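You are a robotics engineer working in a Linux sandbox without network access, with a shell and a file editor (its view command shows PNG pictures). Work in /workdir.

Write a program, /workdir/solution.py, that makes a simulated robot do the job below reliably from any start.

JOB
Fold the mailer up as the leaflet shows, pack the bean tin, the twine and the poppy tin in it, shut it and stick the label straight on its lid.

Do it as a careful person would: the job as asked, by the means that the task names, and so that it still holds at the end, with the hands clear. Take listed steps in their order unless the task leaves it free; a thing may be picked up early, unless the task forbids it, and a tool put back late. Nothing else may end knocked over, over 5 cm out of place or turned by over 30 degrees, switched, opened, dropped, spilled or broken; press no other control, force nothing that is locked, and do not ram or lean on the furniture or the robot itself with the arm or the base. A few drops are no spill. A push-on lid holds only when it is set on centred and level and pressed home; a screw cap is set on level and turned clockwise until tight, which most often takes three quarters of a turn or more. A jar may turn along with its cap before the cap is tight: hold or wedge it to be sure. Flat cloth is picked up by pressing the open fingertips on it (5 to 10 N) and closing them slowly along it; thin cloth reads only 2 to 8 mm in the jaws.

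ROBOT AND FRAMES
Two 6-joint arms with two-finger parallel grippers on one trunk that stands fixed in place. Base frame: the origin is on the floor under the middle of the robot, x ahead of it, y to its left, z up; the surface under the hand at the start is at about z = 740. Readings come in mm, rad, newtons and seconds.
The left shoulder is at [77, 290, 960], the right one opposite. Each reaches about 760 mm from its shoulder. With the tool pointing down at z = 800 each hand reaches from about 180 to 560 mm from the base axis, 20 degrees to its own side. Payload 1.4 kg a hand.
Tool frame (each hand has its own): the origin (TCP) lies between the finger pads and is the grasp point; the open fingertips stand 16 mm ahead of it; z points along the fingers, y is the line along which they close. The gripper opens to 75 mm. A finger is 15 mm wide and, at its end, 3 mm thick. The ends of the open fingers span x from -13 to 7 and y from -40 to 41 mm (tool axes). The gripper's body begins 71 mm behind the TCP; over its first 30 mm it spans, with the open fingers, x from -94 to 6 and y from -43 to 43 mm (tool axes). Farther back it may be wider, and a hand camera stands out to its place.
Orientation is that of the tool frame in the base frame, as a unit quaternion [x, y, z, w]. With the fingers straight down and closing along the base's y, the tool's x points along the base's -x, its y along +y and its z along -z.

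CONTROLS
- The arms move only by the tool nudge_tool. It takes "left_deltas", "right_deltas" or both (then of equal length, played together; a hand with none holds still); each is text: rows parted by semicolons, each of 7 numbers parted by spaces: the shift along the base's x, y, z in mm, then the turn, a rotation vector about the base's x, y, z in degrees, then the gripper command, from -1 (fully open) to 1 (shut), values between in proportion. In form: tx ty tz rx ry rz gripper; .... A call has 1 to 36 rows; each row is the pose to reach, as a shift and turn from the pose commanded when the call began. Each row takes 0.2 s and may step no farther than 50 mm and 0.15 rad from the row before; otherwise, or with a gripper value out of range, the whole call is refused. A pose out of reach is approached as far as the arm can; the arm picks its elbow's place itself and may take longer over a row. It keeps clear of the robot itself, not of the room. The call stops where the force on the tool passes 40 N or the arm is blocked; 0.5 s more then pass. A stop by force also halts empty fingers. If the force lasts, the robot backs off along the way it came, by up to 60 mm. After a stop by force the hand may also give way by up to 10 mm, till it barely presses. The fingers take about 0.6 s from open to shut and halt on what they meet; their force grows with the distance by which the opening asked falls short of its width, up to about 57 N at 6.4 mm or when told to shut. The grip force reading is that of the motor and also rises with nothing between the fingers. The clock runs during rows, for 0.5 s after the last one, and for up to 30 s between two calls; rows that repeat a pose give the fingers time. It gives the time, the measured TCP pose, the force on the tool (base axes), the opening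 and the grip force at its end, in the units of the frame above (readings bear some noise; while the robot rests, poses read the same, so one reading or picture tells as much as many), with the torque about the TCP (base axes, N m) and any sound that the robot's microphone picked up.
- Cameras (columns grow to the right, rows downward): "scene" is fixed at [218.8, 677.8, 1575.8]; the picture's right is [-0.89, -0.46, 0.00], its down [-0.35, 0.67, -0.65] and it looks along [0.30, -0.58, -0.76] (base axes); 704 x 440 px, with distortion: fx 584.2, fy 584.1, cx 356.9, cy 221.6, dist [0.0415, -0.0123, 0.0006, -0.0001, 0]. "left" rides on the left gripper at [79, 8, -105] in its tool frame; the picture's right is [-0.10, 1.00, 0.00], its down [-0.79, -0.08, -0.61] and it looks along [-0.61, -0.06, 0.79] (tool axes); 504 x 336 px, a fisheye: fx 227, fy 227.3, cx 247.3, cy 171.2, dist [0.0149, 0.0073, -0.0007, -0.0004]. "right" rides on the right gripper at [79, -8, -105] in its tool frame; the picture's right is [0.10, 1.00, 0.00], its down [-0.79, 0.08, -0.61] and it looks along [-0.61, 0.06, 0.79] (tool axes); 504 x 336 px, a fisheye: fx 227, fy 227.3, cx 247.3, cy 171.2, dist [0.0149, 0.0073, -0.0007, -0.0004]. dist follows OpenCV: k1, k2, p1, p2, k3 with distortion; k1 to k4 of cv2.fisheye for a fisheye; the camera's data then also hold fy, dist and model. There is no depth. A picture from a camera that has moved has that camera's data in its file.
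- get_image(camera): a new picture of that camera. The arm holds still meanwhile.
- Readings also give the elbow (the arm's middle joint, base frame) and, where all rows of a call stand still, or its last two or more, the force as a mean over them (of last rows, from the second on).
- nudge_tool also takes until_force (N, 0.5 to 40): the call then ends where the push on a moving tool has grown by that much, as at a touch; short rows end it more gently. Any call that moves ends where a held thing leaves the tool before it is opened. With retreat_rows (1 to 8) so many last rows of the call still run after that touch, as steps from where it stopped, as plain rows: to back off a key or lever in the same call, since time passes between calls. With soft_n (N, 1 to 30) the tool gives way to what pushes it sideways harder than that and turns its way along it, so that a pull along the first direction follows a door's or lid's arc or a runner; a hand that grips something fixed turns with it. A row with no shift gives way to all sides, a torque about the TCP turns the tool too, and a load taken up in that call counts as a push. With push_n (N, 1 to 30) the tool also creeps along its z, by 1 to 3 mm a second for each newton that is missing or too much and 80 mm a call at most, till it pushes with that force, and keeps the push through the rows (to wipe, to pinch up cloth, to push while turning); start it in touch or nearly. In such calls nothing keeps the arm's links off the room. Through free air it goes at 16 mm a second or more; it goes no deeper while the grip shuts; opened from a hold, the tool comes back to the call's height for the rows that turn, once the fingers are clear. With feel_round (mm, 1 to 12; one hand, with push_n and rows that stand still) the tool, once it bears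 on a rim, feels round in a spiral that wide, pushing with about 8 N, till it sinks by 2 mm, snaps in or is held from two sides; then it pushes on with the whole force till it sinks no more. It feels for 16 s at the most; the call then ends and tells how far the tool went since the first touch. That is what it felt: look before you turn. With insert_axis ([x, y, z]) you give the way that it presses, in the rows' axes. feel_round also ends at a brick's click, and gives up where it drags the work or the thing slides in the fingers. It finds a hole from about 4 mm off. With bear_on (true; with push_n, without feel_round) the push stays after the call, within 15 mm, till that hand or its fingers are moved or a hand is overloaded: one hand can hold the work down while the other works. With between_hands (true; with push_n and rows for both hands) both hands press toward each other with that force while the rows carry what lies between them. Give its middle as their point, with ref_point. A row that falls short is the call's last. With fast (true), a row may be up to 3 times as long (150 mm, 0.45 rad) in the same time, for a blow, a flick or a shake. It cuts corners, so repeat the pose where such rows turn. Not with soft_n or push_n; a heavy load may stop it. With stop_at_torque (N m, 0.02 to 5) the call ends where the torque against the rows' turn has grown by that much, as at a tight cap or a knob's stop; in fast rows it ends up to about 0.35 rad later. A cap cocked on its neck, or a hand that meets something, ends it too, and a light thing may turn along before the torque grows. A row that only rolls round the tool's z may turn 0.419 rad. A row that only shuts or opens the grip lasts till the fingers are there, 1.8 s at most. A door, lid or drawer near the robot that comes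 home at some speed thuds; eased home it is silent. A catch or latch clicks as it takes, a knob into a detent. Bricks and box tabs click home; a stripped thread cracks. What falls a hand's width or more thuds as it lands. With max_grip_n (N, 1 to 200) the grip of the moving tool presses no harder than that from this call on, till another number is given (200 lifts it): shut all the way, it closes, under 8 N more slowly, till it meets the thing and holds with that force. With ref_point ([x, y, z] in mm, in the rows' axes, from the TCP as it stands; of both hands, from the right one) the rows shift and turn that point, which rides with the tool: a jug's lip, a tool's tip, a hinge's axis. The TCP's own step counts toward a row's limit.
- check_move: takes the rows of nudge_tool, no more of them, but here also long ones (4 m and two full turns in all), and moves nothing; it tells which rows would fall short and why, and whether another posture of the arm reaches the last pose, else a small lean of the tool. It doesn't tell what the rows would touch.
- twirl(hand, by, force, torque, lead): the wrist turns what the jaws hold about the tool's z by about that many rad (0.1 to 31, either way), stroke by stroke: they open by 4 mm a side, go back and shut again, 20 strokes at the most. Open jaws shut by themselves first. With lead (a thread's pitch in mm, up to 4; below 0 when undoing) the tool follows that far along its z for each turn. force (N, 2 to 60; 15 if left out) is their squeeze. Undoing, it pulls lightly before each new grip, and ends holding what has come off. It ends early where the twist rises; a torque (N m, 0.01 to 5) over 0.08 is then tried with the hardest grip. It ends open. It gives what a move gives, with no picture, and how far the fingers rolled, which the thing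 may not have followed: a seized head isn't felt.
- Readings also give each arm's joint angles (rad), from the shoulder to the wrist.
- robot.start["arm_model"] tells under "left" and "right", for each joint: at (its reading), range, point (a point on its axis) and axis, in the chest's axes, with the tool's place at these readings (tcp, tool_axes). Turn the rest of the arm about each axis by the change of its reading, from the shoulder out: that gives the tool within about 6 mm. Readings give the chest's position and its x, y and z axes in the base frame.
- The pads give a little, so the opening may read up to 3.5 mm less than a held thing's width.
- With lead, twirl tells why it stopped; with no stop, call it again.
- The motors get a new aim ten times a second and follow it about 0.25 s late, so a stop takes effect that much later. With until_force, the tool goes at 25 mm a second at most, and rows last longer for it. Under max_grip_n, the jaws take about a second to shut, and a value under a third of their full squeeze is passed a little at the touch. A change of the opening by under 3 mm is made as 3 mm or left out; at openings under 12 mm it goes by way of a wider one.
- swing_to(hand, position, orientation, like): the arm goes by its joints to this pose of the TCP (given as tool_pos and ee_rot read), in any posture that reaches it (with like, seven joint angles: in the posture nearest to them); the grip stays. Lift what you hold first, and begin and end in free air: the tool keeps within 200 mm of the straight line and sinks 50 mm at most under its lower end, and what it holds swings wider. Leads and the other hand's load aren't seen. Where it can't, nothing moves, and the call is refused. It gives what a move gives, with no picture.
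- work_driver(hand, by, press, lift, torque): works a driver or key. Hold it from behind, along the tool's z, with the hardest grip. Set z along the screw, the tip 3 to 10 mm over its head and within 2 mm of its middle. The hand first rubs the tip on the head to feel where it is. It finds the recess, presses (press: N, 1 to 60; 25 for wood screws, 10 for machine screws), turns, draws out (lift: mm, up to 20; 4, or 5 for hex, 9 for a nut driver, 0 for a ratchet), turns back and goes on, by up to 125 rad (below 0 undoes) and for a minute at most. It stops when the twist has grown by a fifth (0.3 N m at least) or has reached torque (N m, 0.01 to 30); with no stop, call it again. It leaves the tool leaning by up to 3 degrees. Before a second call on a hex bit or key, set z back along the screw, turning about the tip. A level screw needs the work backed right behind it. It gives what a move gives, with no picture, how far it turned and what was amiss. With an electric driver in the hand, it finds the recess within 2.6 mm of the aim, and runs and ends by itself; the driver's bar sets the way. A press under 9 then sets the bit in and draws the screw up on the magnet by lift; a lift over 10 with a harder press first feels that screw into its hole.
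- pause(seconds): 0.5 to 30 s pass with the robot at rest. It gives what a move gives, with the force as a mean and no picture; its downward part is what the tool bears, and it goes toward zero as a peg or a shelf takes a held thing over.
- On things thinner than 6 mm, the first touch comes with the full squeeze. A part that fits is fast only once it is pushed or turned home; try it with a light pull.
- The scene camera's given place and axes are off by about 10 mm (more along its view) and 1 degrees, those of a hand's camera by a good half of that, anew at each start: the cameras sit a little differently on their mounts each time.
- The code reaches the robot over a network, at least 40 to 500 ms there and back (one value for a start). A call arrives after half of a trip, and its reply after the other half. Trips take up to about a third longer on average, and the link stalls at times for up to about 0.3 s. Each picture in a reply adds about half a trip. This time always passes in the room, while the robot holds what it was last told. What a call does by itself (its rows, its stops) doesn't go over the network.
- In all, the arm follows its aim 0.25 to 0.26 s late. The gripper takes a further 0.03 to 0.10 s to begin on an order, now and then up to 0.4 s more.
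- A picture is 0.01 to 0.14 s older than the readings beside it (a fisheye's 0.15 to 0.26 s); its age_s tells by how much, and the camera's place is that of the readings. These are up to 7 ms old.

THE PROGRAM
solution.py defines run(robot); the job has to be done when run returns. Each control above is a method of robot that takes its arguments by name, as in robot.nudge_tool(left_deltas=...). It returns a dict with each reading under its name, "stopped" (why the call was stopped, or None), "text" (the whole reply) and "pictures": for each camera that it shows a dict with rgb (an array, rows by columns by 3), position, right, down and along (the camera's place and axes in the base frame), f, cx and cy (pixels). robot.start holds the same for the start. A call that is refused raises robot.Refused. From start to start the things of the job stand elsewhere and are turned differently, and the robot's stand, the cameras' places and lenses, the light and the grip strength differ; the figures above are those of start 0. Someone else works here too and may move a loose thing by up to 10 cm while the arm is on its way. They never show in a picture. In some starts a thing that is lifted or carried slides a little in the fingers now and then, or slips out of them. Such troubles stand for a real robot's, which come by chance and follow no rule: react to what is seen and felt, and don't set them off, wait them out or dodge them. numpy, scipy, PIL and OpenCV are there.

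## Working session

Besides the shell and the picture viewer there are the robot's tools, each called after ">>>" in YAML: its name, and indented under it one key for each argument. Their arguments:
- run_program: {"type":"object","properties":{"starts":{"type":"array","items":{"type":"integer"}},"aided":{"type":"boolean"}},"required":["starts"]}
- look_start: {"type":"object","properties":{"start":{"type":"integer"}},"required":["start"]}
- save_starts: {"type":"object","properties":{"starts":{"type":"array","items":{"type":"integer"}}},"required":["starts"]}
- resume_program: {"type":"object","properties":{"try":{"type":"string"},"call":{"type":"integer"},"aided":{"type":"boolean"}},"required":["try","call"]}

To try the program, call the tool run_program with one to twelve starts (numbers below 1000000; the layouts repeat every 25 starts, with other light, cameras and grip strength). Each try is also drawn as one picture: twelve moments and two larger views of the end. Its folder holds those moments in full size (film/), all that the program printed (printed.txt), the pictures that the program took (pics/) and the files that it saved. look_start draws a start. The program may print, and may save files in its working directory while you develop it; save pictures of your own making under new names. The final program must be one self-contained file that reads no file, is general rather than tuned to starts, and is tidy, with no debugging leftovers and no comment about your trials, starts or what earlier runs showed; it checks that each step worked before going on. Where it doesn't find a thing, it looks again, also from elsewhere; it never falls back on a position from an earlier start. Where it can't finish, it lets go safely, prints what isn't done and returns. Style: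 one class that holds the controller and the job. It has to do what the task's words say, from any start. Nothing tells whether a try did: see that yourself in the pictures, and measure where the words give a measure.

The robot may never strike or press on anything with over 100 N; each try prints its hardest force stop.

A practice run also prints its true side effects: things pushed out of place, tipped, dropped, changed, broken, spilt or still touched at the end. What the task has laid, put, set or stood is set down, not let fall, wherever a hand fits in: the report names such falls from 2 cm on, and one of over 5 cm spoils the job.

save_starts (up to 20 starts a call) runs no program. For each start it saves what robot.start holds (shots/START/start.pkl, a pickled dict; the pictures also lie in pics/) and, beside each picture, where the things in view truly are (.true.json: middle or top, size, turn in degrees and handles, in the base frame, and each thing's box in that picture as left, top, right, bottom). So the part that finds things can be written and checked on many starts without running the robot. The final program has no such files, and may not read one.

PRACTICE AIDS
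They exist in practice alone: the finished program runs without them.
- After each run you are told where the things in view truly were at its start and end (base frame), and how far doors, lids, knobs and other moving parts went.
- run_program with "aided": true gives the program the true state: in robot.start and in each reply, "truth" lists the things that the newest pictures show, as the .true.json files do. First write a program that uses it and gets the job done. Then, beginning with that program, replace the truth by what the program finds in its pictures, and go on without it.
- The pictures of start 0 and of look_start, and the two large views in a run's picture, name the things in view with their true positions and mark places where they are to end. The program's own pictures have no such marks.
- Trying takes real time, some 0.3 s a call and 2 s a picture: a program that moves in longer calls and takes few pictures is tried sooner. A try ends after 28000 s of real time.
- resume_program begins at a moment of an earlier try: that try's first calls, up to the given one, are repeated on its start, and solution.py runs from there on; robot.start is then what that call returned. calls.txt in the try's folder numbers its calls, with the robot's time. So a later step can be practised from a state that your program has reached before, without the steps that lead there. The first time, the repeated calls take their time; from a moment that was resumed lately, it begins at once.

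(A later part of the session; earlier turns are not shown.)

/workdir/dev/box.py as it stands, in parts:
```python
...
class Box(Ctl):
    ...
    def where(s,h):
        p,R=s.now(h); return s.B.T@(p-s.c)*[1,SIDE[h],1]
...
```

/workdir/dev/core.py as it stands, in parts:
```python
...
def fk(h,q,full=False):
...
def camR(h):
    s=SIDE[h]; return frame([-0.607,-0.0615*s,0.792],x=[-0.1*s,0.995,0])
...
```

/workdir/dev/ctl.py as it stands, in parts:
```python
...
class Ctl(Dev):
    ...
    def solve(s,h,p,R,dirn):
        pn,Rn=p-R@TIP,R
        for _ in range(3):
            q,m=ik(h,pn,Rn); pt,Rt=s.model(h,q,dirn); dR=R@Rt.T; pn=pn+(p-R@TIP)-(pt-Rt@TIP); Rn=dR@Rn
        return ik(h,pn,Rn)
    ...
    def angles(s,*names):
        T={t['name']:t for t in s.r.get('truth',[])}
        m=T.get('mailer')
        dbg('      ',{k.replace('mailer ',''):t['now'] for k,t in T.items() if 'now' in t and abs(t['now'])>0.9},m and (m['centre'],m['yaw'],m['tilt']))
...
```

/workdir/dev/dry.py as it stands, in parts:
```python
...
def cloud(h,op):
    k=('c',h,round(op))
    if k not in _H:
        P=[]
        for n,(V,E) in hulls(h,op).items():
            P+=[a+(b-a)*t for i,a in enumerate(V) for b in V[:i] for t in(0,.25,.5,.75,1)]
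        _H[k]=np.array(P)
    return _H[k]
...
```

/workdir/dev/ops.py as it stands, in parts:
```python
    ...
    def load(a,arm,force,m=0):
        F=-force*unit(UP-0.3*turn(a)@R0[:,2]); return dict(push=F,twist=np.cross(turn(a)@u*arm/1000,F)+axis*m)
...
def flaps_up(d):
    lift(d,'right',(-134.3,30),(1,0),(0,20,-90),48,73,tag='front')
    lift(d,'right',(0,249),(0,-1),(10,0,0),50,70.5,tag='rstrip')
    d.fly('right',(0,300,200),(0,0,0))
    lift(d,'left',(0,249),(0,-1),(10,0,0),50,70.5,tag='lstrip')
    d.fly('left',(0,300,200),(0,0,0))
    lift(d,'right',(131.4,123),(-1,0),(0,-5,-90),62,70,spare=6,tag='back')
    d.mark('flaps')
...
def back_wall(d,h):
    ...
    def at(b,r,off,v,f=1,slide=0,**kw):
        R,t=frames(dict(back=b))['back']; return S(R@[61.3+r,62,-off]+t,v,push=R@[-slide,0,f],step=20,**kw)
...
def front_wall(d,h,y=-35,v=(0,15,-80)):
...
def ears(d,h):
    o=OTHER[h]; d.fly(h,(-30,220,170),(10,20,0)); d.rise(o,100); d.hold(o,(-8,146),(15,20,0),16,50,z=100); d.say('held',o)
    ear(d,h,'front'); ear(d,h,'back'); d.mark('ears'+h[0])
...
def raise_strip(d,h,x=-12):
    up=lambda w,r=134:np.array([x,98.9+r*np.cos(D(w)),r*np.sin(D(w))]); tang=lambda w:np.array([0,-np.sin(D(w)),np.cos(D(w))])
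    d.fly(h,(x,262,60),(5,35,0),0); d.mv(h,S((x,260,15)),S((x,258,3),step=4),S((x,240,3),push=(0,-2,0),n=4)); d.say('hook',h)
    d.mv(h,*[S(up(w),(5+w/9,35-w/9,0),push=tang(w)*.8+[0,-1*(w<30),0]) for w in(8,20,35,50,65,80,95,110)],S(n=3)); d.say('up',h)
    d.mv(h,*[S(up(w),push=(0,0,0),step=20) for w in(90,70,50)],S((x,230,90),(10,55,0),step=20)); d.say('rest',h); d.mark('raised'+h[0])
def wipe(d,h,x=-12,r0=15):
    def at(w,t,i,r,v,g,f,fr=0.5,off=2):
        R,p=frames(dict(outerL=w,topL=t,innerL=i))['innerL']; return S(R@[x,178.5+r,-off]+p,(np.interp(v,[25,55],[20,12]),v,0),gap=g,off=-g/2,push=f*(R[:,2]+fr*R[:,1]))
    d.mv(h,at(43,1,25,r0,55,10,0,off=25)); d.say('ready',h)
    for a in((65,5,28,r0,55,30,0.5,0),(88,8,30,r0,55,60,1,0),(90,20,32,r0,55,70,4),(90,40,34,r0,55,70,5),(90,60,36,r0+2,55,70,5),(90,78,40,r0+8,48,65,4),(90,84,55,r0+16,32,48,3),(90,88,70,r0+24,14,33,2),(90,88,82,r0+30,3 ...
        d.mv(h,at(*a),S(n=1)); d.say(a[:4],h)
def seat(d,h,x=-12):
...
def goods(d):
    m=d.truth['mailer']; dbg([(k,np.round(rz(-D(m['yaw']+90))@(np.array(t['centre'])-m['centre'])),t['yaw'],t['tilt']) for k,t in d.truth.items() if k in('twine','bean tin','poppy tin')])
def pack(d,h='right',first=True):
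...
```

```bash
cd /workdir/dev; cat > t14.py <<'E'
from core import *
exec(open('flat.py').read())
np.set_printoptions(precision=2,suppress=True,linewidth=200)
for s in range(12):
    st=pickle.load(open(f'../shots/{s}/start.pkl','rb')); out=[]
    for cam in('scene','left','right'):
        pic=st['pictures'][cam]; f=cv2.GaussianBlur(pic['rgb'].astype(np.float32),(0,0),0.7)+4; L=np.log(f); a=L[...,1]-L[...,0]; b=L[...,1]-L[...,2]
        g=(a>0.25)&(b>0.03)&(f[...,1]>30); w=(a<-0.03)&(b>0.15)&(f[...,1]>60); n=(f.min(2)>150)&(np.abs(b)<0.12)
        m=lambda k:np.array([np.median(a[k]),np.median(b[k])]) if k.sum()>100 else np.zeros(2)
        out.append('%s g%s %3d w%s n%s'%(cam[0],m(g),np.median(f[...,1][g]) if g.any() else 0,m(w),m(n)))
    print(s,' | '.join(out), np.round(st['pictures']['scene']['position']),np.round(st['pictures']['scene']['f']))
E
python3 t14.py
```

```text
0 s g[0.45 0.24] 117 w[-0.16  0.26] n[-0.01 -0.01] | l g[0.41 0.27] 117 w[-0.19  0.28] n[-0.05  0.05] | r g[0.45 0.25] 123 w[-0.15  0.27] n[-0.01  0.04] [ 219.  678. 1576.] 584.0
1 s g[0.41 0.25] 136 w[-0.18  0.26] n[-0.05  0.03] | l g[0.47 0.23] 124 w[-0.12  0.23] n[0.01 0.01] | r g[0.44 0.23] 126 w[-0.14  0.23] n[-0.01  0.02] [ 173.  714. 1368.] 556.0
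2 s g[0.47 0.18] 134 w[-0.13  0.19] n[ 0.   -0.04] | l g[0.52 0.17] 123 w[-0.1   0.18] n[ 0.04 -0.02] | r g[0.49 0.18] 135 w[-0.11  0.19] n[ 0.02 -0.01] [ 201.  662. 1528.] 468.0
3 s g[0.42 0.28] 122 w[-0.19  0.29] n[-0.04  0.03] | l g[0.45 0.22] 138 w[-0.15  0.24] n[-0.    0.01] | r g[0.42 0.25] 129 w[-0.17  0.27] n[-0.03  0.04] [  93.  752. 1400.] 558.0
4 s g[0.51 0.19] 141 w[-0.08  0.2 ] n[ 0.04 -0.04] | l g[0.5  0.21] 136 w[-0.09  0.22] n[0.03 0.  ] | r g[0.5 0.2] 156 w[-0.08  0.2 ] n[0.03 0.01] [ 166.  965. 1820.] 584.0
5 s g[0.45 0.28] 151 w[-0.14  0.28] n[-0.01  0.04] | l g[0.48 0.26] 142 w[-0.11  0.26] n[0.02 0.03] | r g[0.48 0.25] 135 w[-0.11  0.26] n[0.02 0.02] [  98.  608. 1585.] 483.0
6 s g[0.45 0.22] 142 w[-0.15  0.23] n[-0.  0.] | l g[0.44 0.18] 134 w[-0.15  0.19] n[-0.02 -0.03] | r g[0.52 0.19] 146 w[-0.07  0.19] n[ 0.05 -0.01] [ 334.  594. 1633.] 506.0
7 s g[0.49 0.24] 147 w[-0.1   0.25] n[0.03 0.01] | l g[0.47 0.29] 142 w[-0.11  0.28] n[0.01 0.07] | r g[0.45 0.26] 144 w[-0.13  0.26] n[-0.01  0.05] [ 178.  865. 1823.] 584.0
8 s g[0.51 0.17] 143 w[-0.08  0.18] n[ 0.04 -0.03] | l g[0.5  0.17] 144 w[-0.1   0.18] n[ 0.02 -0.02] | r g[0.52 0.16] 145 w[-0.08  0.17] n[ 0.05 -0.03] [ 244.  752. 1407.] 477.0
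9 s g[0.5  0.18] 132 w[-0.1   0.19] n[ 0.04 -0.04] | l g[0.46 0.22] 116 w[-0.15  0.22] n[-0.01  0.01] | r g[0.52 0.16] 103 w[-0.1   0.17] n[ 0.04 -0.05] [ 125.  656. 1516.] 465.0
10 s g[0.58 0.15] 154 w[-0.03  0.17] n[ 0.12 -0.06] | l g[0.52 0.21] 152 w[-0.07  0.21] n[0.04 0.01] | r g[0.51 0.21] 166 w[-0.08  0.21] n[0.04 0.01] [ 380.  796. 1513.] 488.0
11 s g[0.48 0.17] 139 w[-0.12  0.17] n[ 0.   -0.04] | l g[0.48 0.17] 147 w[-0.11  0.18] n[ 0.01 -0.01] | r g[0.5  0.18] 139 w[-0.09  0.18] n[ 0.03 -0.01] [ 197.  690. 1585.] 487.0
```

```bash
cd /workdir/runs; python3 - <<'E'
import cv2,numpy as np,glob
fs=[sorted(glob.glob(f'{r}/pics/*scene.png'))[-1] for r in('004_start1','004_start8')]
print(fs)
ims=[cv2.imread(f) for f in fs]
cv2.imwrite('/workdir/pics/a.png',np.hstack(ims))
E
cat 004_start8/printed.txt | head; python3 - <<'E'
import pickle,numpy as np
for s in range(12):
    st=pickle.load(open(f'/workdir/shots/{s}/start.pkl','rb'))
    print(s,st['left_tool_pos'],st['right_tool_pos'],st['chest position'],np.round(st['arm_model']['left']['joints'][1]['point']) if 'joints' in st['arm_model']['left'] else '')
E
```

```text
['004_start1/pics/003_scene.png', '004_start8/pics/003_scene.png']
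0 [308.1, 122.4, 954.3] [296.6, -150.3, 1023.1] [0.2, 0.0, 960.0] 
1 [272.5, 27.0, 983.4] [212.9, -513.1, 973.8] [0.1, -0.0, 960.0] 
2 [266.3, 48.6, 956.0] [309.9, -246.8, 1009.1] [0.0, -0.1, 960.1] 
3 [259.2, 78.8, 999.9] [231.6, -498.1, 978.2] [-0.1, -0.1, 960.0] 
4 [314.4, 114.8, 953.6] [287.7, -168.0, 1005.4] [-0.1, 0.0, 960.0] 
5 [315.3, 103.1, 954.2] [358.0, -164.8, 953.8] [0.0, 0.0, 959.9] 
6 [282.7, 427.3, 953.2] [236.1, -492.4, 1022.2] [0.1, -0.0, 959.9] 
7 [264.8, 53.0, 955.9] [271.1, -574.1, 955.2] [-0.1, 0.1, 959.9] 
8 [257.7, 85.2, 1013.3] [317.3, -535.5, 955.5] [-0.0, 0.1, 960.0] 
9 [273.7, 8.6, 956.3] [322.7, -346.5, 952.8] [0.0, 0.0, 960.1] 
10 [263.4, 80.2, 974.0] [369.4, -194.4, 953.5] [0.2, -0.1, 960.1] 
11 [290.2, 163.9, 991.1] [280.8, -435.0, 990.1] [-0.0, 0.1, 960.1] 
```

View /workdir/pics/a.png

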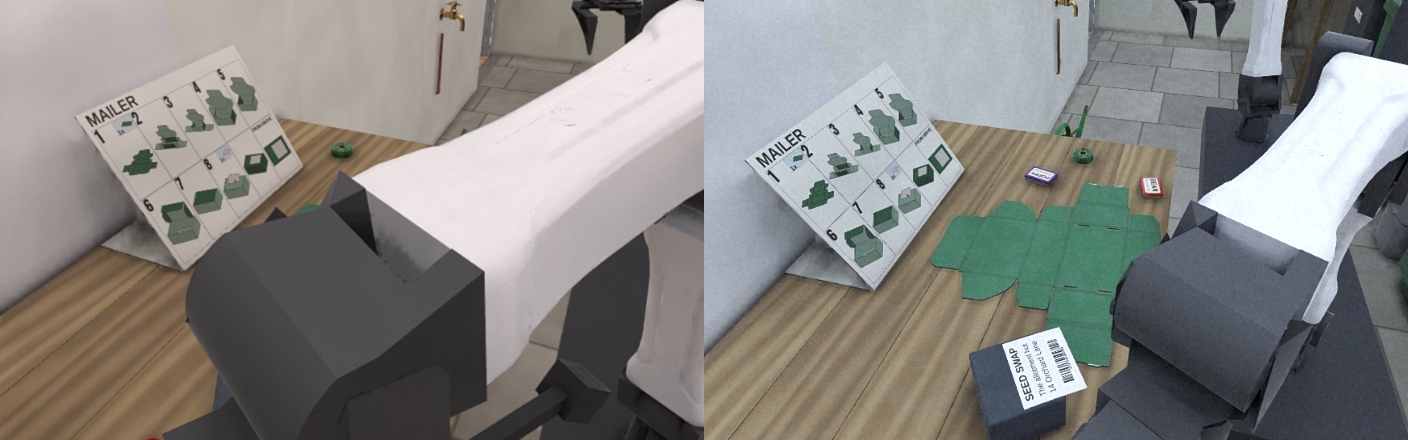

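```bash
cd /workdir/dev; cat > hz.py <<'E'
import sys
sys.argv=['x','pass','[]']
exec(open('dry.py').read())
H=np.full((130,110),99.)
class Z(Dry):
    def play(s,plan,**kw):
        for h,W in plan.items():
            for q,g,F in W:
                if h=='right':
                    p,R=fk(h,q); C=cloud(h,(1-g)*37.5)@R.T+p-s.c; i=((C[:,0]+250)//5).astype(int); j=((-C[:,1])//5).astype(int); k=(i>=0)&(i<130)&(j>=0)&(j<110); np.minimum.at(H,(i[k],j[k]),C[k,2]+1.5)
        return super().play(plan,**kw)
d=Z(400,-40); flaps_up(d); back_wall(d,'right'); front_wall(d,'right'); ears(d,'right'); ears(d,'left'); raise_strip(d,'right'); wipe(d,'right'); seat(d,'right')
print('X   ',' '.join('%3d'%(j*5) for j in range(20,80,4)))
for i in range(10,120,4): print('%4d'%(i*5-250),' '.join('%3d'%v if v<60 else '  .' for v in [H[i:i+4,j:j+4].min() for j in range(20,80,4)]))
E
python3 hz.py | tail -30; python3 dry.py "flaps_up(d); back_wall(d,'right')" "[(350,-40)]" | cut -c1-150 | head -30
```

```text
   front off tilt 0.0 gf 9 ikr:0.00
X    100 120 140 160 180 200 220 240 260 280 300 320 340 360 380
-200   .   .   .   .   .   .   .   .   .   .   .   .   .   .   .
-180   .   .   .   .   .   .   .   .   .   .   .   .   .   .   .
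-160   .   .   .   .   .   .   .   .   .   .   .   .   .   .   .
-140  55  48  49  51   .   .   .   .   .   .   .   .   .   .   .
-120  32  26  27  29  33   .   .   .   .   .   .   .   .   .   .
-100  12  10  12  14  26   .   .   .  59  59   .   .   .   .   .
 -80  37  12  28  49   .  57  52  42  41  52   .   .   .   .   .
 -60  26  14  30  53   .   .  46  42  42  47   .   .   .   .   .
 -40  22  18  33  38  25  40  38  15  15  28  41  50  50   .   .
 -20  12  11   9  -6  -1  23   3  -5   2  29  56  52  52   .   .
   0  18  11  10  -3   0  24  20  -3  17  41   .   .   .   .   .
  20   5   5  11  16  23  38  33  20  19  32  58  54  54   .   .
  40   0   0  22  31  34  32  34  34  42  47  47  56  56   .   .
  60   0   0  17  19  29  34  34  31  46   .   .  58  58   .   .
  80  10   9  13  15  21  27  31  27  42   .   .   .   .   .   .
 100   8   8  11  13  22  24  28  19  34  57   .   .   .   .   .
 120  -4  -3  14  17  19  24  27  21  34  53   .   .   .   .   .
 140  -4  -3  16  17  22  25  27  24  43   .   .   .   .   .   .
 160   .  50  25  26  26  26  24  29  31  45   .   .   .   .   .
 180   .   .   .  53  37  32  22  25  27  42   .   .   .   .   .
 200   .   .   .   .   .   .   .  59   .   .   .   .   .   .   .
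 220  56  41  28  29  29  30  37   .   .   .   .   .   .   .   .
 240  38  39  26  27  28  41  47   .   .   .   .   .   .   .   .
 260  38  43  36  37  38  40  54  59   .   .   .   .   .   .   .
 280  47  49  59  46  47  49  56   .   .   .   .   .   .   .   .
 300   .   .   .  56  56  58   .   .   .   .   .   .   .   .   .
 320   .   .   .   .   .   .   .   .   .   .   .   .   .   .   .
 340   .   .   .   .   .   .   .   .   .   .   .   .   .   .   .
box 350 -40
   front touch tilt -3.3 gf 9 bodyr:12
   front closed 7 tilt -3.3 gf 9 bodyr:-19
   front top tilt 48.0 gf 9 bodyr:-8
```

```bash
mkdir -p /workdir/src && cd /workdir/src && cat > p1_math.py <<'E'
"""Fold the mailer, pack the bean tin, the twine and the poppy tin, shut it and label it.

Lengths are in mm, forces in N, joint angles in rad, all other angles in degrees.
The arms are soft and sit some degrees off their readings, so they are first calibrated
on the flat mailer; the mailer itself is followed by fitting a folding model to pictures.
"""
from types import SimpleNamespace as Record

import cv2
import numpy as np
from scipy.spatial.transform import Rotation

HANDS = ('left', 'right')
SIDE = {'left': 1, 'right': -1}
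OTHER = {'left': 'right', 'right': 'left'}
TABLE = 740.
UP = np.array([0, 0, 1.])
NO_PUSH = (0, 0, 0)


# ---------------------------------------------------------------- rotations

def unit(vector):
    return np.asarray(vector, float) / (np.linalg.norm(vector) + 1e-12)


def rotation(vector):
    """Matrix of a rotation vector (rad)."""
    return cv2.Rodrigues(np.asarray(vector, float))[0]


def rotvec(matrix):
    return Rotation.from_matrix(matrix).as_rotvec()


def about(axis, degrees):
    return rotation(np.asarray(axis, float) * np.radians(degrees))


def yawed(degrees):
    return about(UP, degrees)


def pitched(degrees):
    """Swings a tool that points down so that it points ahead by this much."""
    return about((0, -1, 0), degrees)


def heading(vector):
    return np.degrees(np.arctan2(vector[1], vector[0]))


def wrapped(degrees, period=360):
    return (degrees + period / 2) % period - period / 2


def level(degrees):
    """Level unit vector with this heading."""
    return yawed(degrees)[:, 0]


def leaning(lean):
    """Tool axes for (ahead, inward, roll) of a left hand that points down; a matrix stays as it is."""
    if np.ndim(lean) == 2:
        return lean
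    ahead, inward, roll = lean
    return about((-inward, -ahead, 0), 1) @ yawed(roll) @ np.diag([-1., 1, -1])


# ---------------------------------------------------------------- arms

JOINT_LOW = np.array([-2.583, -1.536, 0.035, -1.536, 0.035, -2.059])
JOINT_HIGH = np.array([3.019, 2.059, 3.054, 1.536, 3.107, 2.059])
JOINT_MIDDLE = np.array([0, 0.5, 1.5, 1, 1.57, 0])
STIFFNESS = np.array([80, 80, 80, 10, 10, 10.])             # N m / rad
FRICTION_LAG = np.array([9, 29, 20, 18, 17, 18]) * 1e-3     # by which a moving joint trails
FRICTION_BIAS = np.array([0, -4, -2, 0, 0, 0]) * 1e-3
LINK_MASSES = np.array([1.47, 0.98, 0.47, 0.40, 0.7])
UPPER_ARM, FOREARM, WRIST_LINK = 264., np.array([245, 0, 60.]), 74.
FLANGE_TO_TOOL = np.array([[0, 0, 1.], [0, 1, 0], [-1, 0, 0]])
WRIST_TO_TCP = np.array([44, 0, 166.4])
TIP = np.array([-3, 0, 16.])                                # between the fingertips, in tool axes
FULL_GAP = 75.
HAND_CORNERS = np.array([(x, y, z) for xs, half, zs in (((-10, 4), 41, (16,)), ((-94, 7), 60, (-62, -72)),
                                                        ((-94, 6), 43, (-101,)), ((71, 101), 21, (-99, -127)))
                         for x in xs for y in (-half, half) for z in zs], float)
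TRUNK_FRONT, TRUNK_TOP = 170, 868

# An arm's errors: joint offsets, camera place and turn, sag, backlash by motion and by load,
# place and turn of the arm's foot, joint scales. These are their likely sizes.
ERROR_SIZES = np.r_[[.03] * 6, [4] * 3, [.01] * 3, [.005] * 3, .02, .05, .05, [.01] * 12,
                    [5] * 3, [.012] * 3, [.01] * 6]


def shoulder(hand):
    return np.array([60.2, 300. * SIDE[hand], 960])


def chain(hand, joints):
    """Place and axes of the tool, then a point on each joint's axis and the axes themselves."""
    side = SIDE[hand]
    trunk = rotation(-side * joints[0] * UP)
    across = trunk[:, 1]
    upper, fore, wrist = (rotation(across * angle) @ trunk for angle in np.cumsum(joints[1:4] - [0, np.pi / 2, 0]))
    points = np.cumsum([shoulder(hand), 20 * trunk[:, 0], UPPER_ARM * upper[:, 2], fore @ FOREARM,
                        WRIST_LINK * wrist[:, 0], np.zeros(3)], axis=0)
    flange = wrist @ rotation(side * (joints[4] - np.pi / 2) * UP)
    turn = flange @ rotation([-side * joints[5], 0, 0]) @ FLANGE_TO_TOOL
    axes = np.array([-side * UP, across, across, across, side * wrist[:, 2], -side * flange[:, 0]])
    return points[5] + turn @ WRIST_TO_TCP, turn, points, axes


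def forward(hand, joints):
    return chain(hand, joints)[:2]


def inverse(hand, place, turn):
    """Joint angles for a tool pose, and their margin to the limits (below 0: out of reach)."""
    side = SIDE[hand]
    wrist = place - turn @ WRIST_TO_TCP - shoulder(hand)
    yaw = np.arctan2(wrist[1], wrist[0])
    local = rotation(-yaw * UP) @ turn
    swing = np.arcsin(np.clip(local[1, 2], -1, 1))
    pitch = np.arctan2(-local[2, 2], local[0, 2])
    rest = (rotation([0, pitch, 0]) @ rotation(swing * UP)).T @ local @ FLANGE_TO_TOOL.T
    out = np.hypot(wrist[0], wrist[1]) - 20 - WRIST_LINK * np.cos(pitch)
    high = wrist[2] + WRIST_LINK * np.sin(pitch)
    fore, span = np.linalg.norm(FOREARM), np.hypot(out, high)
    bend = np.arccos(np.clip((span ** 2 - UPPER_ARM ** 2 - fore ** 2) / (2 * UPPER_ARM * fore), -1, 1))
    lift = np.arctan2(out, high) - np.arctan2(fore * np.sin(bend), UPPER_ARM + fore * np.cos(bend))
    elbow = bend + np.arctan2(FOREARM[2], FOREARM[0])
    joints = np.array([-side * yaw, lift, elbow, pitch - lift - elbow + np.pi / 2, np.pi / 2 + side * swing,
                       -side * np.arctan2(rest[2, 1], rest[1, 1])])
    return joints, min((joints - JOINT_LOW).min(), (JOINT_HIGH - joints).min(), (UPPER_ARM + fore - span) / 100)


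def reach_margin(hand, tip, turn):
    return inverse(hand, tip - turn @ TIP, turn)[1]


def tip_jacobian(hand, joints):
    """Motion of the fingertips (m) and turn of the tool for each joint, 6 by 6."""
    place, turn, points, axes = chain(hand, joints)
    return np.hstack([np.cross(axes, (place + turn @ TIP - points) / 1000), axes])


def gravity_torques(hand, joints):
    _, turn, points, axes = chain(hand, joints)
    masses = np.vstack([(points[1:4] + points[2:5]) / 2, points[4] + turn @ [0, 0, 20], points[4] + turn @ [5, 0, 80]])
    moments = np.array([LINK_MASSES[k:] @ (masses[k:] - points[k + 1]) for k in range(5)]) / 1000
    return np.r_[0, -9.81 * (axes[1:, 0] * moments[:, 1] - axes[1:, 1] * moments[:, 0])]


def true_pose(hand, errors, joints, motion):
    """Where the fingertips really are at these joint readings, reached in the directions `motion`."""
    load = gravity_torques(hand, joints)
    place, turn = forward(hand, joints + errors[:6] + errors[12:18] * load + errors[18:24] * motion
                          + errors[24:30] * np.tanh(load / 0.1) + errors[36:] * (joints - JOINT_MIDDLE))
    foot, tilt = shoulder(hand), rotation(errors[33:36])
    return tilt @ (place + turn @ TIP - foot) + foot + errors[30:33], tilt @ turn


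def hand_camera(hand, errors, tip, turn):
    """Place and axes of a hand's camera."""
    along = unit([-0.607, -0.0615 * SIDE[hand], 0.792])
    down = unit(np.cross(along, [-0.1 * SIDE[hand], 0.995, 0]))
    axes = np.column_stack([np.cross(down, along), down, along])
    return tip + turn @ ([79, 8 * SIDE[hand], -105] + errors[6:9] - TIP), turn @ rotation(errors[9:12]) @ axes


def clear_of_trunk(place, turn):
    """The nearest pose ahead in which the hand is off the robot's trunk."""
    corners = place + HAND_CORNERS @ turn.T
    inside = np.minimum(TRUNK_FRONT - corners[:, 0], TRUNK_TOP - corners[:, 2])
    return place + [max(0, inside.max()), 0, 0], turn


def between(start, end, count):
    """Poses on the straight way from one pose to another, the last included."""
    swing = rotvec(end[1] @ start[1].T)
    return [(start[0] + (end[0] - start[0]) * k / count, rotation(swing * k / count) @ start[1])
            for k in range(1, count + 1)]


def strides(start, end, shift, turn):
    """How many steps of this shift (mm) and turn (rad) lie between two poses."""
    return max(np.linalg.norm(end[0] - start[0]) / shift, np.linalg.norm(rotvec(end[1] @ start[1].T)) / turn)


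# ---------------------------------------------------------------- the mailer

CARD = 3.
WALL_X, WALL_Y, WALL_HEIGHT = 61.3, 98.9, 73.
LID_X, TUCK_X, INNER_Y, STRIP_END = 134.2, 253.7, 178.5, 249.


def oblong(x0, x1, y0, y1):
    return [(x0, y0), (x1, y0), (x1, y1), (x0, y1)]


def mailer_panels():
    """Name -> parent, point on the crease, crease axis, outline in the flat blank (x to the lid, y left).

    The base itself may rock about its back crease.
    """
    def both(half):
        return half + [(x, -y) for x, y in half[::-1]]

    ear = [(65, 95.2), (65, 150), (67.5, 153.3), (118, 153), (131, 128), (133, 95.2)]
    panels = {
        'base': (None, (WALL_X, 0), (0, 1), oblong(-WALL_X, WALL_X, -WALL_Y, WALL_Y)),
        'front': ('base', (-WALL_X, 0), (0, 1),
                  both([(-WALL_X, 95.2), (-134.3, 95.2), (-134.3, 10.6), (-126.8, 7.3), (-123.8, 0.1)])),
        'back': ('base', (WALL_X, 0), (0, -1), oblong(WALL_X, LID_X, -95.2, 95.2)),
        'lid': ('back', (LID_X, 0), (0, -1), oblong(LID_X, TUCK_X, -87.2, 87.2)),
        'tuck': ('lid', (TUCK_X, 0), (0, -1), both([(TUCK_X, 83), (305, 82.3), (315.5, 78), (319.7, 68)]))}
    sides = {
        'front_ear': ('front', 95.2, [(-x, y) for x, y in ear]),
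        'back_ear': ('back', 95.2, ear),
        'wing': ('lid', 87.2, [(137, 87.2), (143, 110), (160, 132.5), (187, 150.6), (223, 150.6), (245, 87.2)]),
        'outer': ('base', WALL_Y, oblong(-62, 62, WALL_Y, 171.8)),
        'top': ('outer', 171.8, oblong(-58.7, 58.7, 171.8, INNER_Y)),
        'inner': ('top', INNER_Y, [(-58.5, INNER_Y), (58.5, INNER_Y), (56, STRIP_END), (-56, STRIP_END)])}
    for hand, side in SIDE.items():
        for name, (parent, crease, outline) in sides.items():
            panels[f'{hand} {name}'] = (f'{hand} {parent}' if parent in sides else parent, (0, side * crease),
                                        (side, 0), [(x, side * y) for x, y in outline])
    return panels


PANELS = mailer_panels()
PARTS = list(PANELS)
PARENTS = [None if parent is None else PARTS.index(parent) for parent, *_ in PANELS.values()]
CREASE_POINTS = np.array([(*point, 0.) for _, point, _, _ in PANELS.values()])
CREASE_AXES = np.array([(*axis, 0.) for _, _, axis, _ in PANELS.values()])
# A state of the mailer is an array: its place, two small tilts, its yaw, then each crease's angle.
SLOT = {name: k for k, name in enumerate(['x', 'y', 'z', 'roll', 'pitch', 'yaw'] + PARTS)}


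def flat_state(x, y, yaw):
    return np.r_[x, y, TABLE + CARD / 2, 0, 0, yaw, np.zeros(len(PARTS))]


def panel_frames(state):
    """For each panel, the turn and shift that take points of the flat blank to the room."""
    root = yawed(state[5]) @ about((state[3], state[4], 0), 1), state[:3]
    frames = []
    for parent, point, axis, angle in zip(PARENTS, CREASE_POINTS, CREASE_AXES, state[6:]):
        turn, shift = root if parent is None else frames[parent]
        fold = about(axis, angle)
        frames.append((turn @ fold, shift + turn @ (point - fold @ point)))
    return np.array([turn for turn, _ in frames]), np.array([shift for _, shift in frames])


def panel(name, **angles):
    """Turn and shift of a middle or left panel in the mailer's own frame, folded by the named angles."""
    state = np.zeros(len(SLOT))
    for crease, angle in angles.items():
        state[SLOT.get(crease) or SLOT['left ' + crease]] = angle
    turns, shifts = panel_frames(state)
    k = PARTS.index(name if name in PANELS else 'left ' + name)
    return turns[k], shifts[k]


def on_panel(name, point, **angles):
    turn, shift = panel(name, **angles)
    return turn @ point + shift


def panel_outlines(state):
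    return [np.array([(x, y, 0) for x, y in outline]) @ turn.T + shift
            for (*_, outline), turn, shift in zip(PANELS.values(), *panel_frames(state))]


E
cat > p2_vision.py <<'E'
# ---------------------------------------------------------------- pictures

WOOD_TINT = np.array([-0.14, 0.22])     # logs of green over red and of green over blue, in white light
MAP_CORNER, MAP_CELL, MAP_SIZE = np.array([60., -620]), 4., (225, 320)


def project(view, points):
    lens = view.lens
    x, y, z = np.moveaxis((np.asarray(points, float) - view.eye) @ view.axes, -1, 0)
    k = lens['dist']
    if lens['model'] == 'fisheye':
        radius = np.hypot(x, y) + 1e-9
        angle = np.arctan2(radius, z)
        scale = angle * np.polyval([*k[3::-1], 1], angle ** 2) / radius
    else:
        z = np.maximum(z, 1e-6)
        scale = np.polyval([k[1], k[0], 1], np.minimum((x * x + y * y) / z ** 2, 2)) / z
    return np.stack([lens['cx'] + lens['f'] * x * scale, lens['cy'] + lens['fy'] * y * scale], -1)


def sight_lines(view, pixels):
    """Unit vectors from the camera through these pixels."""
    lens = view.lens
    x, y = (pixels[..., 0] - lens['cx']) / lens['f'], (pixels[..., 1] - lens['cy']) / lens['fy']
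    fisheye = lens['model'] == 'fisheye'
    terms = [*lens['dist'][3 if fisheye else 1::-1], 1]
    seen = radius = np.hypot(x, y) + 1e-9
    for _ in range(5):
        radius = seen / np.polyval(terms, radius ** 2)
    angle = radius if fisheye else np.arctan(radius)
    return np.stack([x * np.sin(angle) / seen, y * np.sin(angle) / seen, np.cos(angle)], -1) @ view.axes.T


def onto_level(view, lines, height=TABLE):
    """Where lines of sight meet a level plane (x and y)."""
    return view.eye[:2] + lines[..., :2] * (height - view.eye[2]) / np.minimum(lines[..., 2:], -1e-3)


def sample(image, pixels):
    flat = np.asarray(pixels, np.float32).reshape(len(pixels), -1, 2)
    return cv2.remap(image, flat, None, cv2.INTER_LINEAR).reshape(pixels.shape[:-1])


def tints(rgb):
    smooth = cv2.GaussianBlur(rgb.astype(np.float32), (0, 0), 0.7) + 4
    return smooth, np.log(smooth[..., 1:2] / smooth[..., ::2])


def colour_cast(rgb):
    """The camera's colour cast, from the wood of the table."""
    smooth, tint = tints(rgb)
    warmth = tint[..., 1] - tint[..., 0]
    wood = (warmth > 0.26) & (warmth < 0.5) & (tint[..., 0] < 0.08) & (smooth[..., 1] > 60)
    return np.median(tint[wood], axis=0) - WOOD_TINT if wood.sum() > 2000 else None


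def colour_layers(rgb, cast):
    """Images that tell green card, wood and the rest apart."""
    smooth, tint = tints(rgb)
    over_red, over_blue = np.moveaxis(tint - cast, -1, 0).astype(np.float32)
    bright = smooth[..., 1]
    green = (over_red > 0.22) & (over_blue > 0.07) & (bright > 22)
    wood = (over_red < -0.05) & (over_red > -0.35) & (over_blue > 0.11) & (over_blue < 0.6) & (bright > 35)
    return dict(over_red=over_red, over_blue=over_blue, bright=bright, green=green, wood=wood,
                excess=bright * (1 - np.exp(-over_red)))


def map_points():
    cells = np.stack(np.indices(MAP_SIZE), -1) * MAP_CELL + MAP_CORNER
    return np.dstack([cells, np.full(MAP_SIZE, TABLE)])


def drawn(outlines):
    """A map of the table with these outlines filled in."""
    image = np.zeros(MAP_SIZE, np.uint8)
    for outline in outlines:
        cells = (np.asarray(outline)[:, :2] - MAP_CORNER) / MAP_CELL
        cv2.fillPoly(image, [np.round(cells[:, ::-1] * 16).clip(-3e4, 3e4).astype(np.int32)], 1, shift=4)
    return image


def from_above(view, layer):
    return sample(np.float32(layer), project(view, map_points()))


# ---------------------------------------------------------------- fitting the mailer to pictures

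def edge_marks(spacing=7):
    """Points along all panel edges: their panel, place in the flat blank and direction."""
    parts, places, directions = [], [], []
    for part, (*_, outline) in enumerate(PANELS.values()):
        corners = np.array([(x, y, 0) for x, y in outline])
        for start, end in zip(corners, np.roll(corners, -1, axis=0)):
            count = int(np.linalg.norm(end - start) // spacing)
            parts += [part] * count
            places += [start + (end - start) * (k + 0.5) / count for k in range(count)]
            directions += [unit(end - start)] * count
    return np.array(parts), np.array(places), np.array(directions)


def blank_raster():
    """Which panel each square millimetre of the flat blank belongs to, as a bit."""
    raster = np.zeros((480, 520), np.int32)
    for part, (*_, outline) in enumerate(PANELS.values()):
        filled = cv2.fillPoly(np.zeros(raster.shape, np.uint8),
                              [np.int32(np.round((np.array(outline) + RASTER_ZERO)[:, ::-1] * 16))], 1, shift=4)
        raster |= filled.astype(np.int32) << part
    return raster


def carried_by():
    """[panel, crease]: whether folding that crease moves that panel."""
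    table = np.eye(len(PARTS), dtype=bool)
    for part, parent in enumerate(PARENTS):
        if parent is not None:
            table[part] |= table[parent]
    return table


RASTER_ZERO = np.array([145, 260])
MARK_PARTS, MARK_PLACES, MARK_DIRECTIONS = edge_marks()
RASTER, CARRIED = blank_raster(), carried_by()


def depths(frames, eye, lines):
    """[panel, line]: how far along each line of sight each panel is met (inf: not at all)."""
    turns, shifts = frames
    start = np.einsum('kij,ki->kj', turns, eye - shifts)[:, None]
    along = lines @ turns
    depth = -start[..., 2] / (along[..., 2] + 1e-12)
    cells = np.clip(start[..., :2] + depth[..., None] * along[..., :2] + RASTER_ZERO + 0.5,
                    0, np.array(RASTER.shape) - 1).astype(int)
    hit = RASTER[cells[..., 0], cells[..., 1]] >> np.arange(len(PARTS))[:, None] & 1
    return np.where((hit > 0) & (depth > 0), depth, np.inf)


def unhidden(view, lines, distances):
    """Whether things this far along the lines of sight are clear of the arms."""
    offsets = view.arms[:, :3] - view.eye
    along = lines @ offsets.T
    aside = (offsets ** 2).sum(1) - along ** 2
    return ~((aside < view.arms[:, 3] ** 2) & (along > 0) & (along < np.reshape(distances, (-1, 1)))).any(1)


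def silhouette(view, frames):
    """Edge marks on the mailer's outline as this camera sees it, with their outward normals in the picture."""
    turns, shifts = frames[0][MARK_PARTS], frames[1][MARK_PARTS]
    middle = np.einsum('nij,nj->ni', turns, MARK_PLACES) + shifts
    facing = np.sign(((view.eye - middle) * turns[..., 2]).sum(1, keepdims=True))
    points = middle + facing * turns[..., 2] * CARD / 2
    pixels = project(view, middle)
    tangents = project(view, middle + np.einsum('nij,nj->ni', turns, MARK_DIRECTIONS)) - pixels
    normals = tangents[:, ::-1] * [1, -1] / (np.linalg.norm(tangents, axis=1, keepdims=True) + 1e-9)
    ahead, behind = (np.isfinite(depths(frames, view.eye, sight_lines(view, pixels + normals * k))).any(0)
                     for k in (2.5, -2.5))
    distances = np.linalg.norm(middle - view.eye, axis=1)
    keep = ((ahead != behind) & (sample(view.usable, pixels) > 0.99)
            & unhidden(view, (middle - view.eye) / distances[:, None], distances))
    return MARK_PARTS[keep], points[keep], np.where(ahead[:, None], -normals, normals)[keep]


def edge_offsets(view, pixels, normals, reach):
    """How far along each normal the green ends, and how far that edge is trusted."""
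    offsets = np.arange(-reach - 3, reach + 3.01, 0.5)
    line = pixels[:, None] + offsets[:, None] * normals[:, None]
    over_red, excess = sample(view.over_red, line), sample(view.excess, line)
    fall = excess[:, 4:-8] - excess[:, 8:-4]
    score = np.where((over_red[:, :-12] > 0.24) & (over_red[:, 12:] < 0.12), fall, 0)
    best = (score * (1 - 0.3 * np.abs(offsets[6:-6]) / reach)).argmax(1).clip(1, fall.shape[1] - 2)
    rows = np.arange(len(best))
    before, peak, after = fall[rows, best - 1], fall[rows, best], fall[rows, best + 1]
    fine = np.clip((before - after) / (2 * (before + after - 2 * peak) - 1e-9), -1, 1)
    trust = np.where(over_red[rows, best + 12] < -0.05, 1, 0.25) * (score[rows, best] > 0)
    return offsets[6:-6][best] + fine / 2, trust


def corrected(view, change):
    """The view with its camera shifted (mm) and turned (rad)."""
    return Record(**{**vars(view), 'eye': view.eye + change[:3], 'axes': rotation(change[3:]) @ view.axes})


def fit_edges(views, state, spread, reaches):
    """Fit the state (known to within spread) and each camera's pose to the edges of the green card."""
    size = len(state)
    scale = np.concatenate([spread, *(np.repeat(view.doubt, 3) for view in views)])
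    solution = np.zeros(len(scale))
    for reach in reaches:
        change = solution * scale
        frames = panel_frames(state + change[:size])
        axes = np.einsum('kij,kj->ki', frames[0], CREASE_AXES)
        pivots = np.einsum('kij,kj->ki', frames[0], CREASE_POINTS) + frames[1]
        blocks, misses, trusts = [], [], []
        for k, view in enumerate(views):
            own = slice(size + 6 * k, size + 6 * k + 6)
            view = corrected(view, change[own])
            parts, points, normals = silhouette(view, frames)
            if len(parts) == 0:
                continue
            pixels = project(view, points)
            miss, trust = edge_offsets(view, pixels, normals, reach)
            slope = np.column_stack([((project(view, points + step) - pixels) * normals).sum(1) for step in np.eye(3)])
            block = np.zeros((len(parts), len(scale)))
            block[:, :3] = slope
            block[:, 3:6] = np.radians(np.cross(points - state[:3], slope) @ yawed(state[5]))
            block[:, 6:size] = np.radians((np.cross(points[:, None] - pivots, slope[:, None]) * axes).sum(2)) * CARRIED[parts]
            block[:, own] = -np.hstack([slope, np.cross(points - view.eye, slope)])
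            blocks.append(block * scale), misses.append(miss), trusts.append(trust)
        if not blocks:
            return Record(state=state, found=0, share=0, spread=spread)
        block, miss, trust = np.vstack(blocks), np.concatenate(misses), np.concatenate(trusts)
        move, noise = np.zeros(len(scale)), max(1, reach / 4)
        for _ in range(4):
            weight = trust / (1 + ((miss - block @ move) / noise) ** 2) ** 2 / noise ** 2
            normal = block.T @ (block * weight[:, None]) + np.eye(len(scale))
            move = np.linalg.solve(normal, block.T @ (weight * miss) - solution)
        solution += move
    found = int(((trust > 0) & (np.abs(miss - block @ move) < 1.5)).sum())
    change, covariance = solution * scale, np.linalg.inv(normal) * np.outer(scale, scale)
    return Record(state=state + change[:size], spread=np.sqrt(np.diag(covariance))[:size], found=found,
                  share=found / len(miss), camera=change[size:size + 6], camera_cover=covariance[size:size + 6, size:size + 6])


def green_votes(view):
    """1 where a picture shows card, -1 where it shows the table, near 0 where something else may hide either."""
    return np.where(view.green, 1, np.where(view.wood, -1, -0.25 * (view.bright > 90))) * view.usable


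def best_state(views, candidates):
    """The candidate whose silhouette covers the green best."""
    scores = np.zeros(len(candidates))
    frames = [panel_frames(state) for state in candidates]
    corners = np.vstack([np.vstack(panel_outlines(state)) for state in candidates])
    for view in views:
        pixels = project(view, corners)
        low, high = (np.clip(bound, 0, view.bright.shape[::-1]).astype(int) for bound in (pixels.min(0) - 15, pixels.max(0) + 15))
        grid = np.stack(np.meshgrid(*(np.arange(a, b, 4) for a, b in zip(low, high))), -1).reshape(-1, 2)
        votes, lines = green_votes(view)[grid[:, 1], grid[:, 0]], sight_lines(view, grid)
        keep = (votes != 0) & ((votes > 0) | unhidden(view, lines, np.inf))
        scores += [np.isfinite(depths(frame, view.eye, lines[keep])).any(0) @ votes[keep] for frame in frames]
    return candidates[int(scores.argmax())]


def search_table(view, state, yaws):
    """The state moved to wherever on the table its silhouette matches the green best."""
    votes, best = np.pad(from_above(view, green_votes(view)), 60), (-np.inf, state)
    for yaw in yaws:
        trial = state.copy()
        trial[5] += yaw
        shadow = drawn(onto_level(view, outline - view.eye) for outline in panel_outlines(trial))
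        column, row, width, height = cv2.boundingRect(shadow)
        if width > 0:
            match = cv2.matchTemplate(votes, np.float32(shadow[row:row + height, column:column + width]), cv2.TM_CCORR)
            trial[:2] += (np.array(np.unravel_index(match.argmax(), match.shape)) - 60 - [row, column]) * MAP_CELL
            best = max(best, (match.max(), trial), key=lambda pair: pair[0])
    return best[1]


# ---------------------------------------------------------------- the goods and the label

TIN = np.array([(x, y, z) for x in (-35, 35) for y in (-24, 24) for z in (1, 16)], float)
REEL = np.array([(*level(angle)[:2] * 27, z) for angle in range(0, 360, 15) for z in (2, 17)])
GOODS = {'bean tin': TIN, 'twine': REEL, 'poppy tin': TIN}
LABEL_LENGTH, LABEL_WIDTH, FEEDER_HEIGHT = 91., 110., 75.
LABEL = np.array([(x * LABEL_LENGTH / 2, y * LABEL_WIDTH / 2, FEEDER_HEIGHT) for x in (-1, 1) for y in (-1, 1)])
FEEDER = np.array([(x, y, 0.) for x, y in oblong(-46, 96, -60, 60)])       # with the label, about its middle
COMPASS = np.array([level(angle)[:2] for angle in range(0, 360, 8)])


def colour_of(view, name):
    """The pixels that have the colour of a thing."""
    red, blue = view.over_red, view.over_blue
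    if name == 'bean tin':
        return (red < -0.55) & (blue > -0.3) & (blue < 0.45)
    if name == 'poppy tin':
        return (red < -0.12) & (blue < -0.45)
    if name == 'twine':
        return (red > 0.22) & (blue > 0.12) & (view.bright > 18)
    return (np.abs(red) < 0.1) & (np.abs(blue) < 0.1) & (view.bright > 140)


def blobs(mask):
    mask = cv2.morphologyEx(np.uint8(mask), cv2.MORPH_CLOSE, np.ones((3, 3), np.uint8))
    contours = cv2.findContours(mask, cv2.RETR_EXTERNAL, cv2.CHAIN_APPROX_NONE)[0]
    return [contour[:, 0].astype(float) for contour in contours if len(contour) > 30]


def fit_shape(view, contour, shape):
    """Place and yaw of a convex shape on the table that fills a contour, and by how much it misses."""
    height = TABLE + shape[:, 2].max()
    outline = onto_level(view, sight_lines(view, contour), height)
    extents = (outline @ COMPASS.T).max(0)
    place, yaw = np.r_[(outline.min(0) + outline.max(0)) / 2, TABLE], 0
    for span in (90, 8, 1.5):
        trials = []
        for angle in yaw + np.linspace(-span, span, 19):
            corners = onto_level(view, place + shape @ yawed(angle).T - view.eye, height)
            gaps = extents - (corners @ COMPASS.T).max(0)
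            shift = 2 * gaps @ COMPASS / len(COMPASS)
            trials.append((np.std(gaps - COMPASS @ shift), angle, gaps.mean(), shift))
        miss, yaw, excess, shift = min(trials, key=lambda trial: trial[0])
        place[:2] += shift
    return Record(place=place, yaw=wrapped(yaw, 180), miss=np.hypot(miss, excess / 2))


E
python3 - <<'E'
import sys; sys.path.insert(0,'/workdir/dev')
import core, time
exec(open('/workdir/src/p1_math.py').read()+open('/workdir/src/p2_vision.py').read())
q=np.array([.3,.5,1.4,.9,1.3,.7])
for h in HANDS:
    print(np.abs(core.fk(h,q)[0]-forward(h,q)[0]).max(),np.abs(core.fk(h,q)[1]-forward(h,q)[1]).max(),np.abs(inverse(h,*forward(h,q))[0]-q).max(), np.abs(core.fk(h,q,True)[3]-chain(h,q)[3]).max())
    print(np.abs(hand_camera(h,np.zeros(42),TIP,np.eye(3))[1]-core.camR(h)).max())
t=time.time(); [true_pose('left',np.zeros(42),q,q) for _ in range(1000)]; print(time.time()-t,len(MARK_PARTS),len(ERROR_SIZES))
E
```

```text
1.1368683772161603e-13 2.220446049250313e-16 5.551115123125783e-16 1.6653345369377348e-16
1.9899637493381306e-12
1.1368683772161603e-13 2.220446049250313e-16 5.551115123125783e-16 1.6653345369377348e-16
1.9899637493381306e-12
0.16486859321594238 861 42
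```

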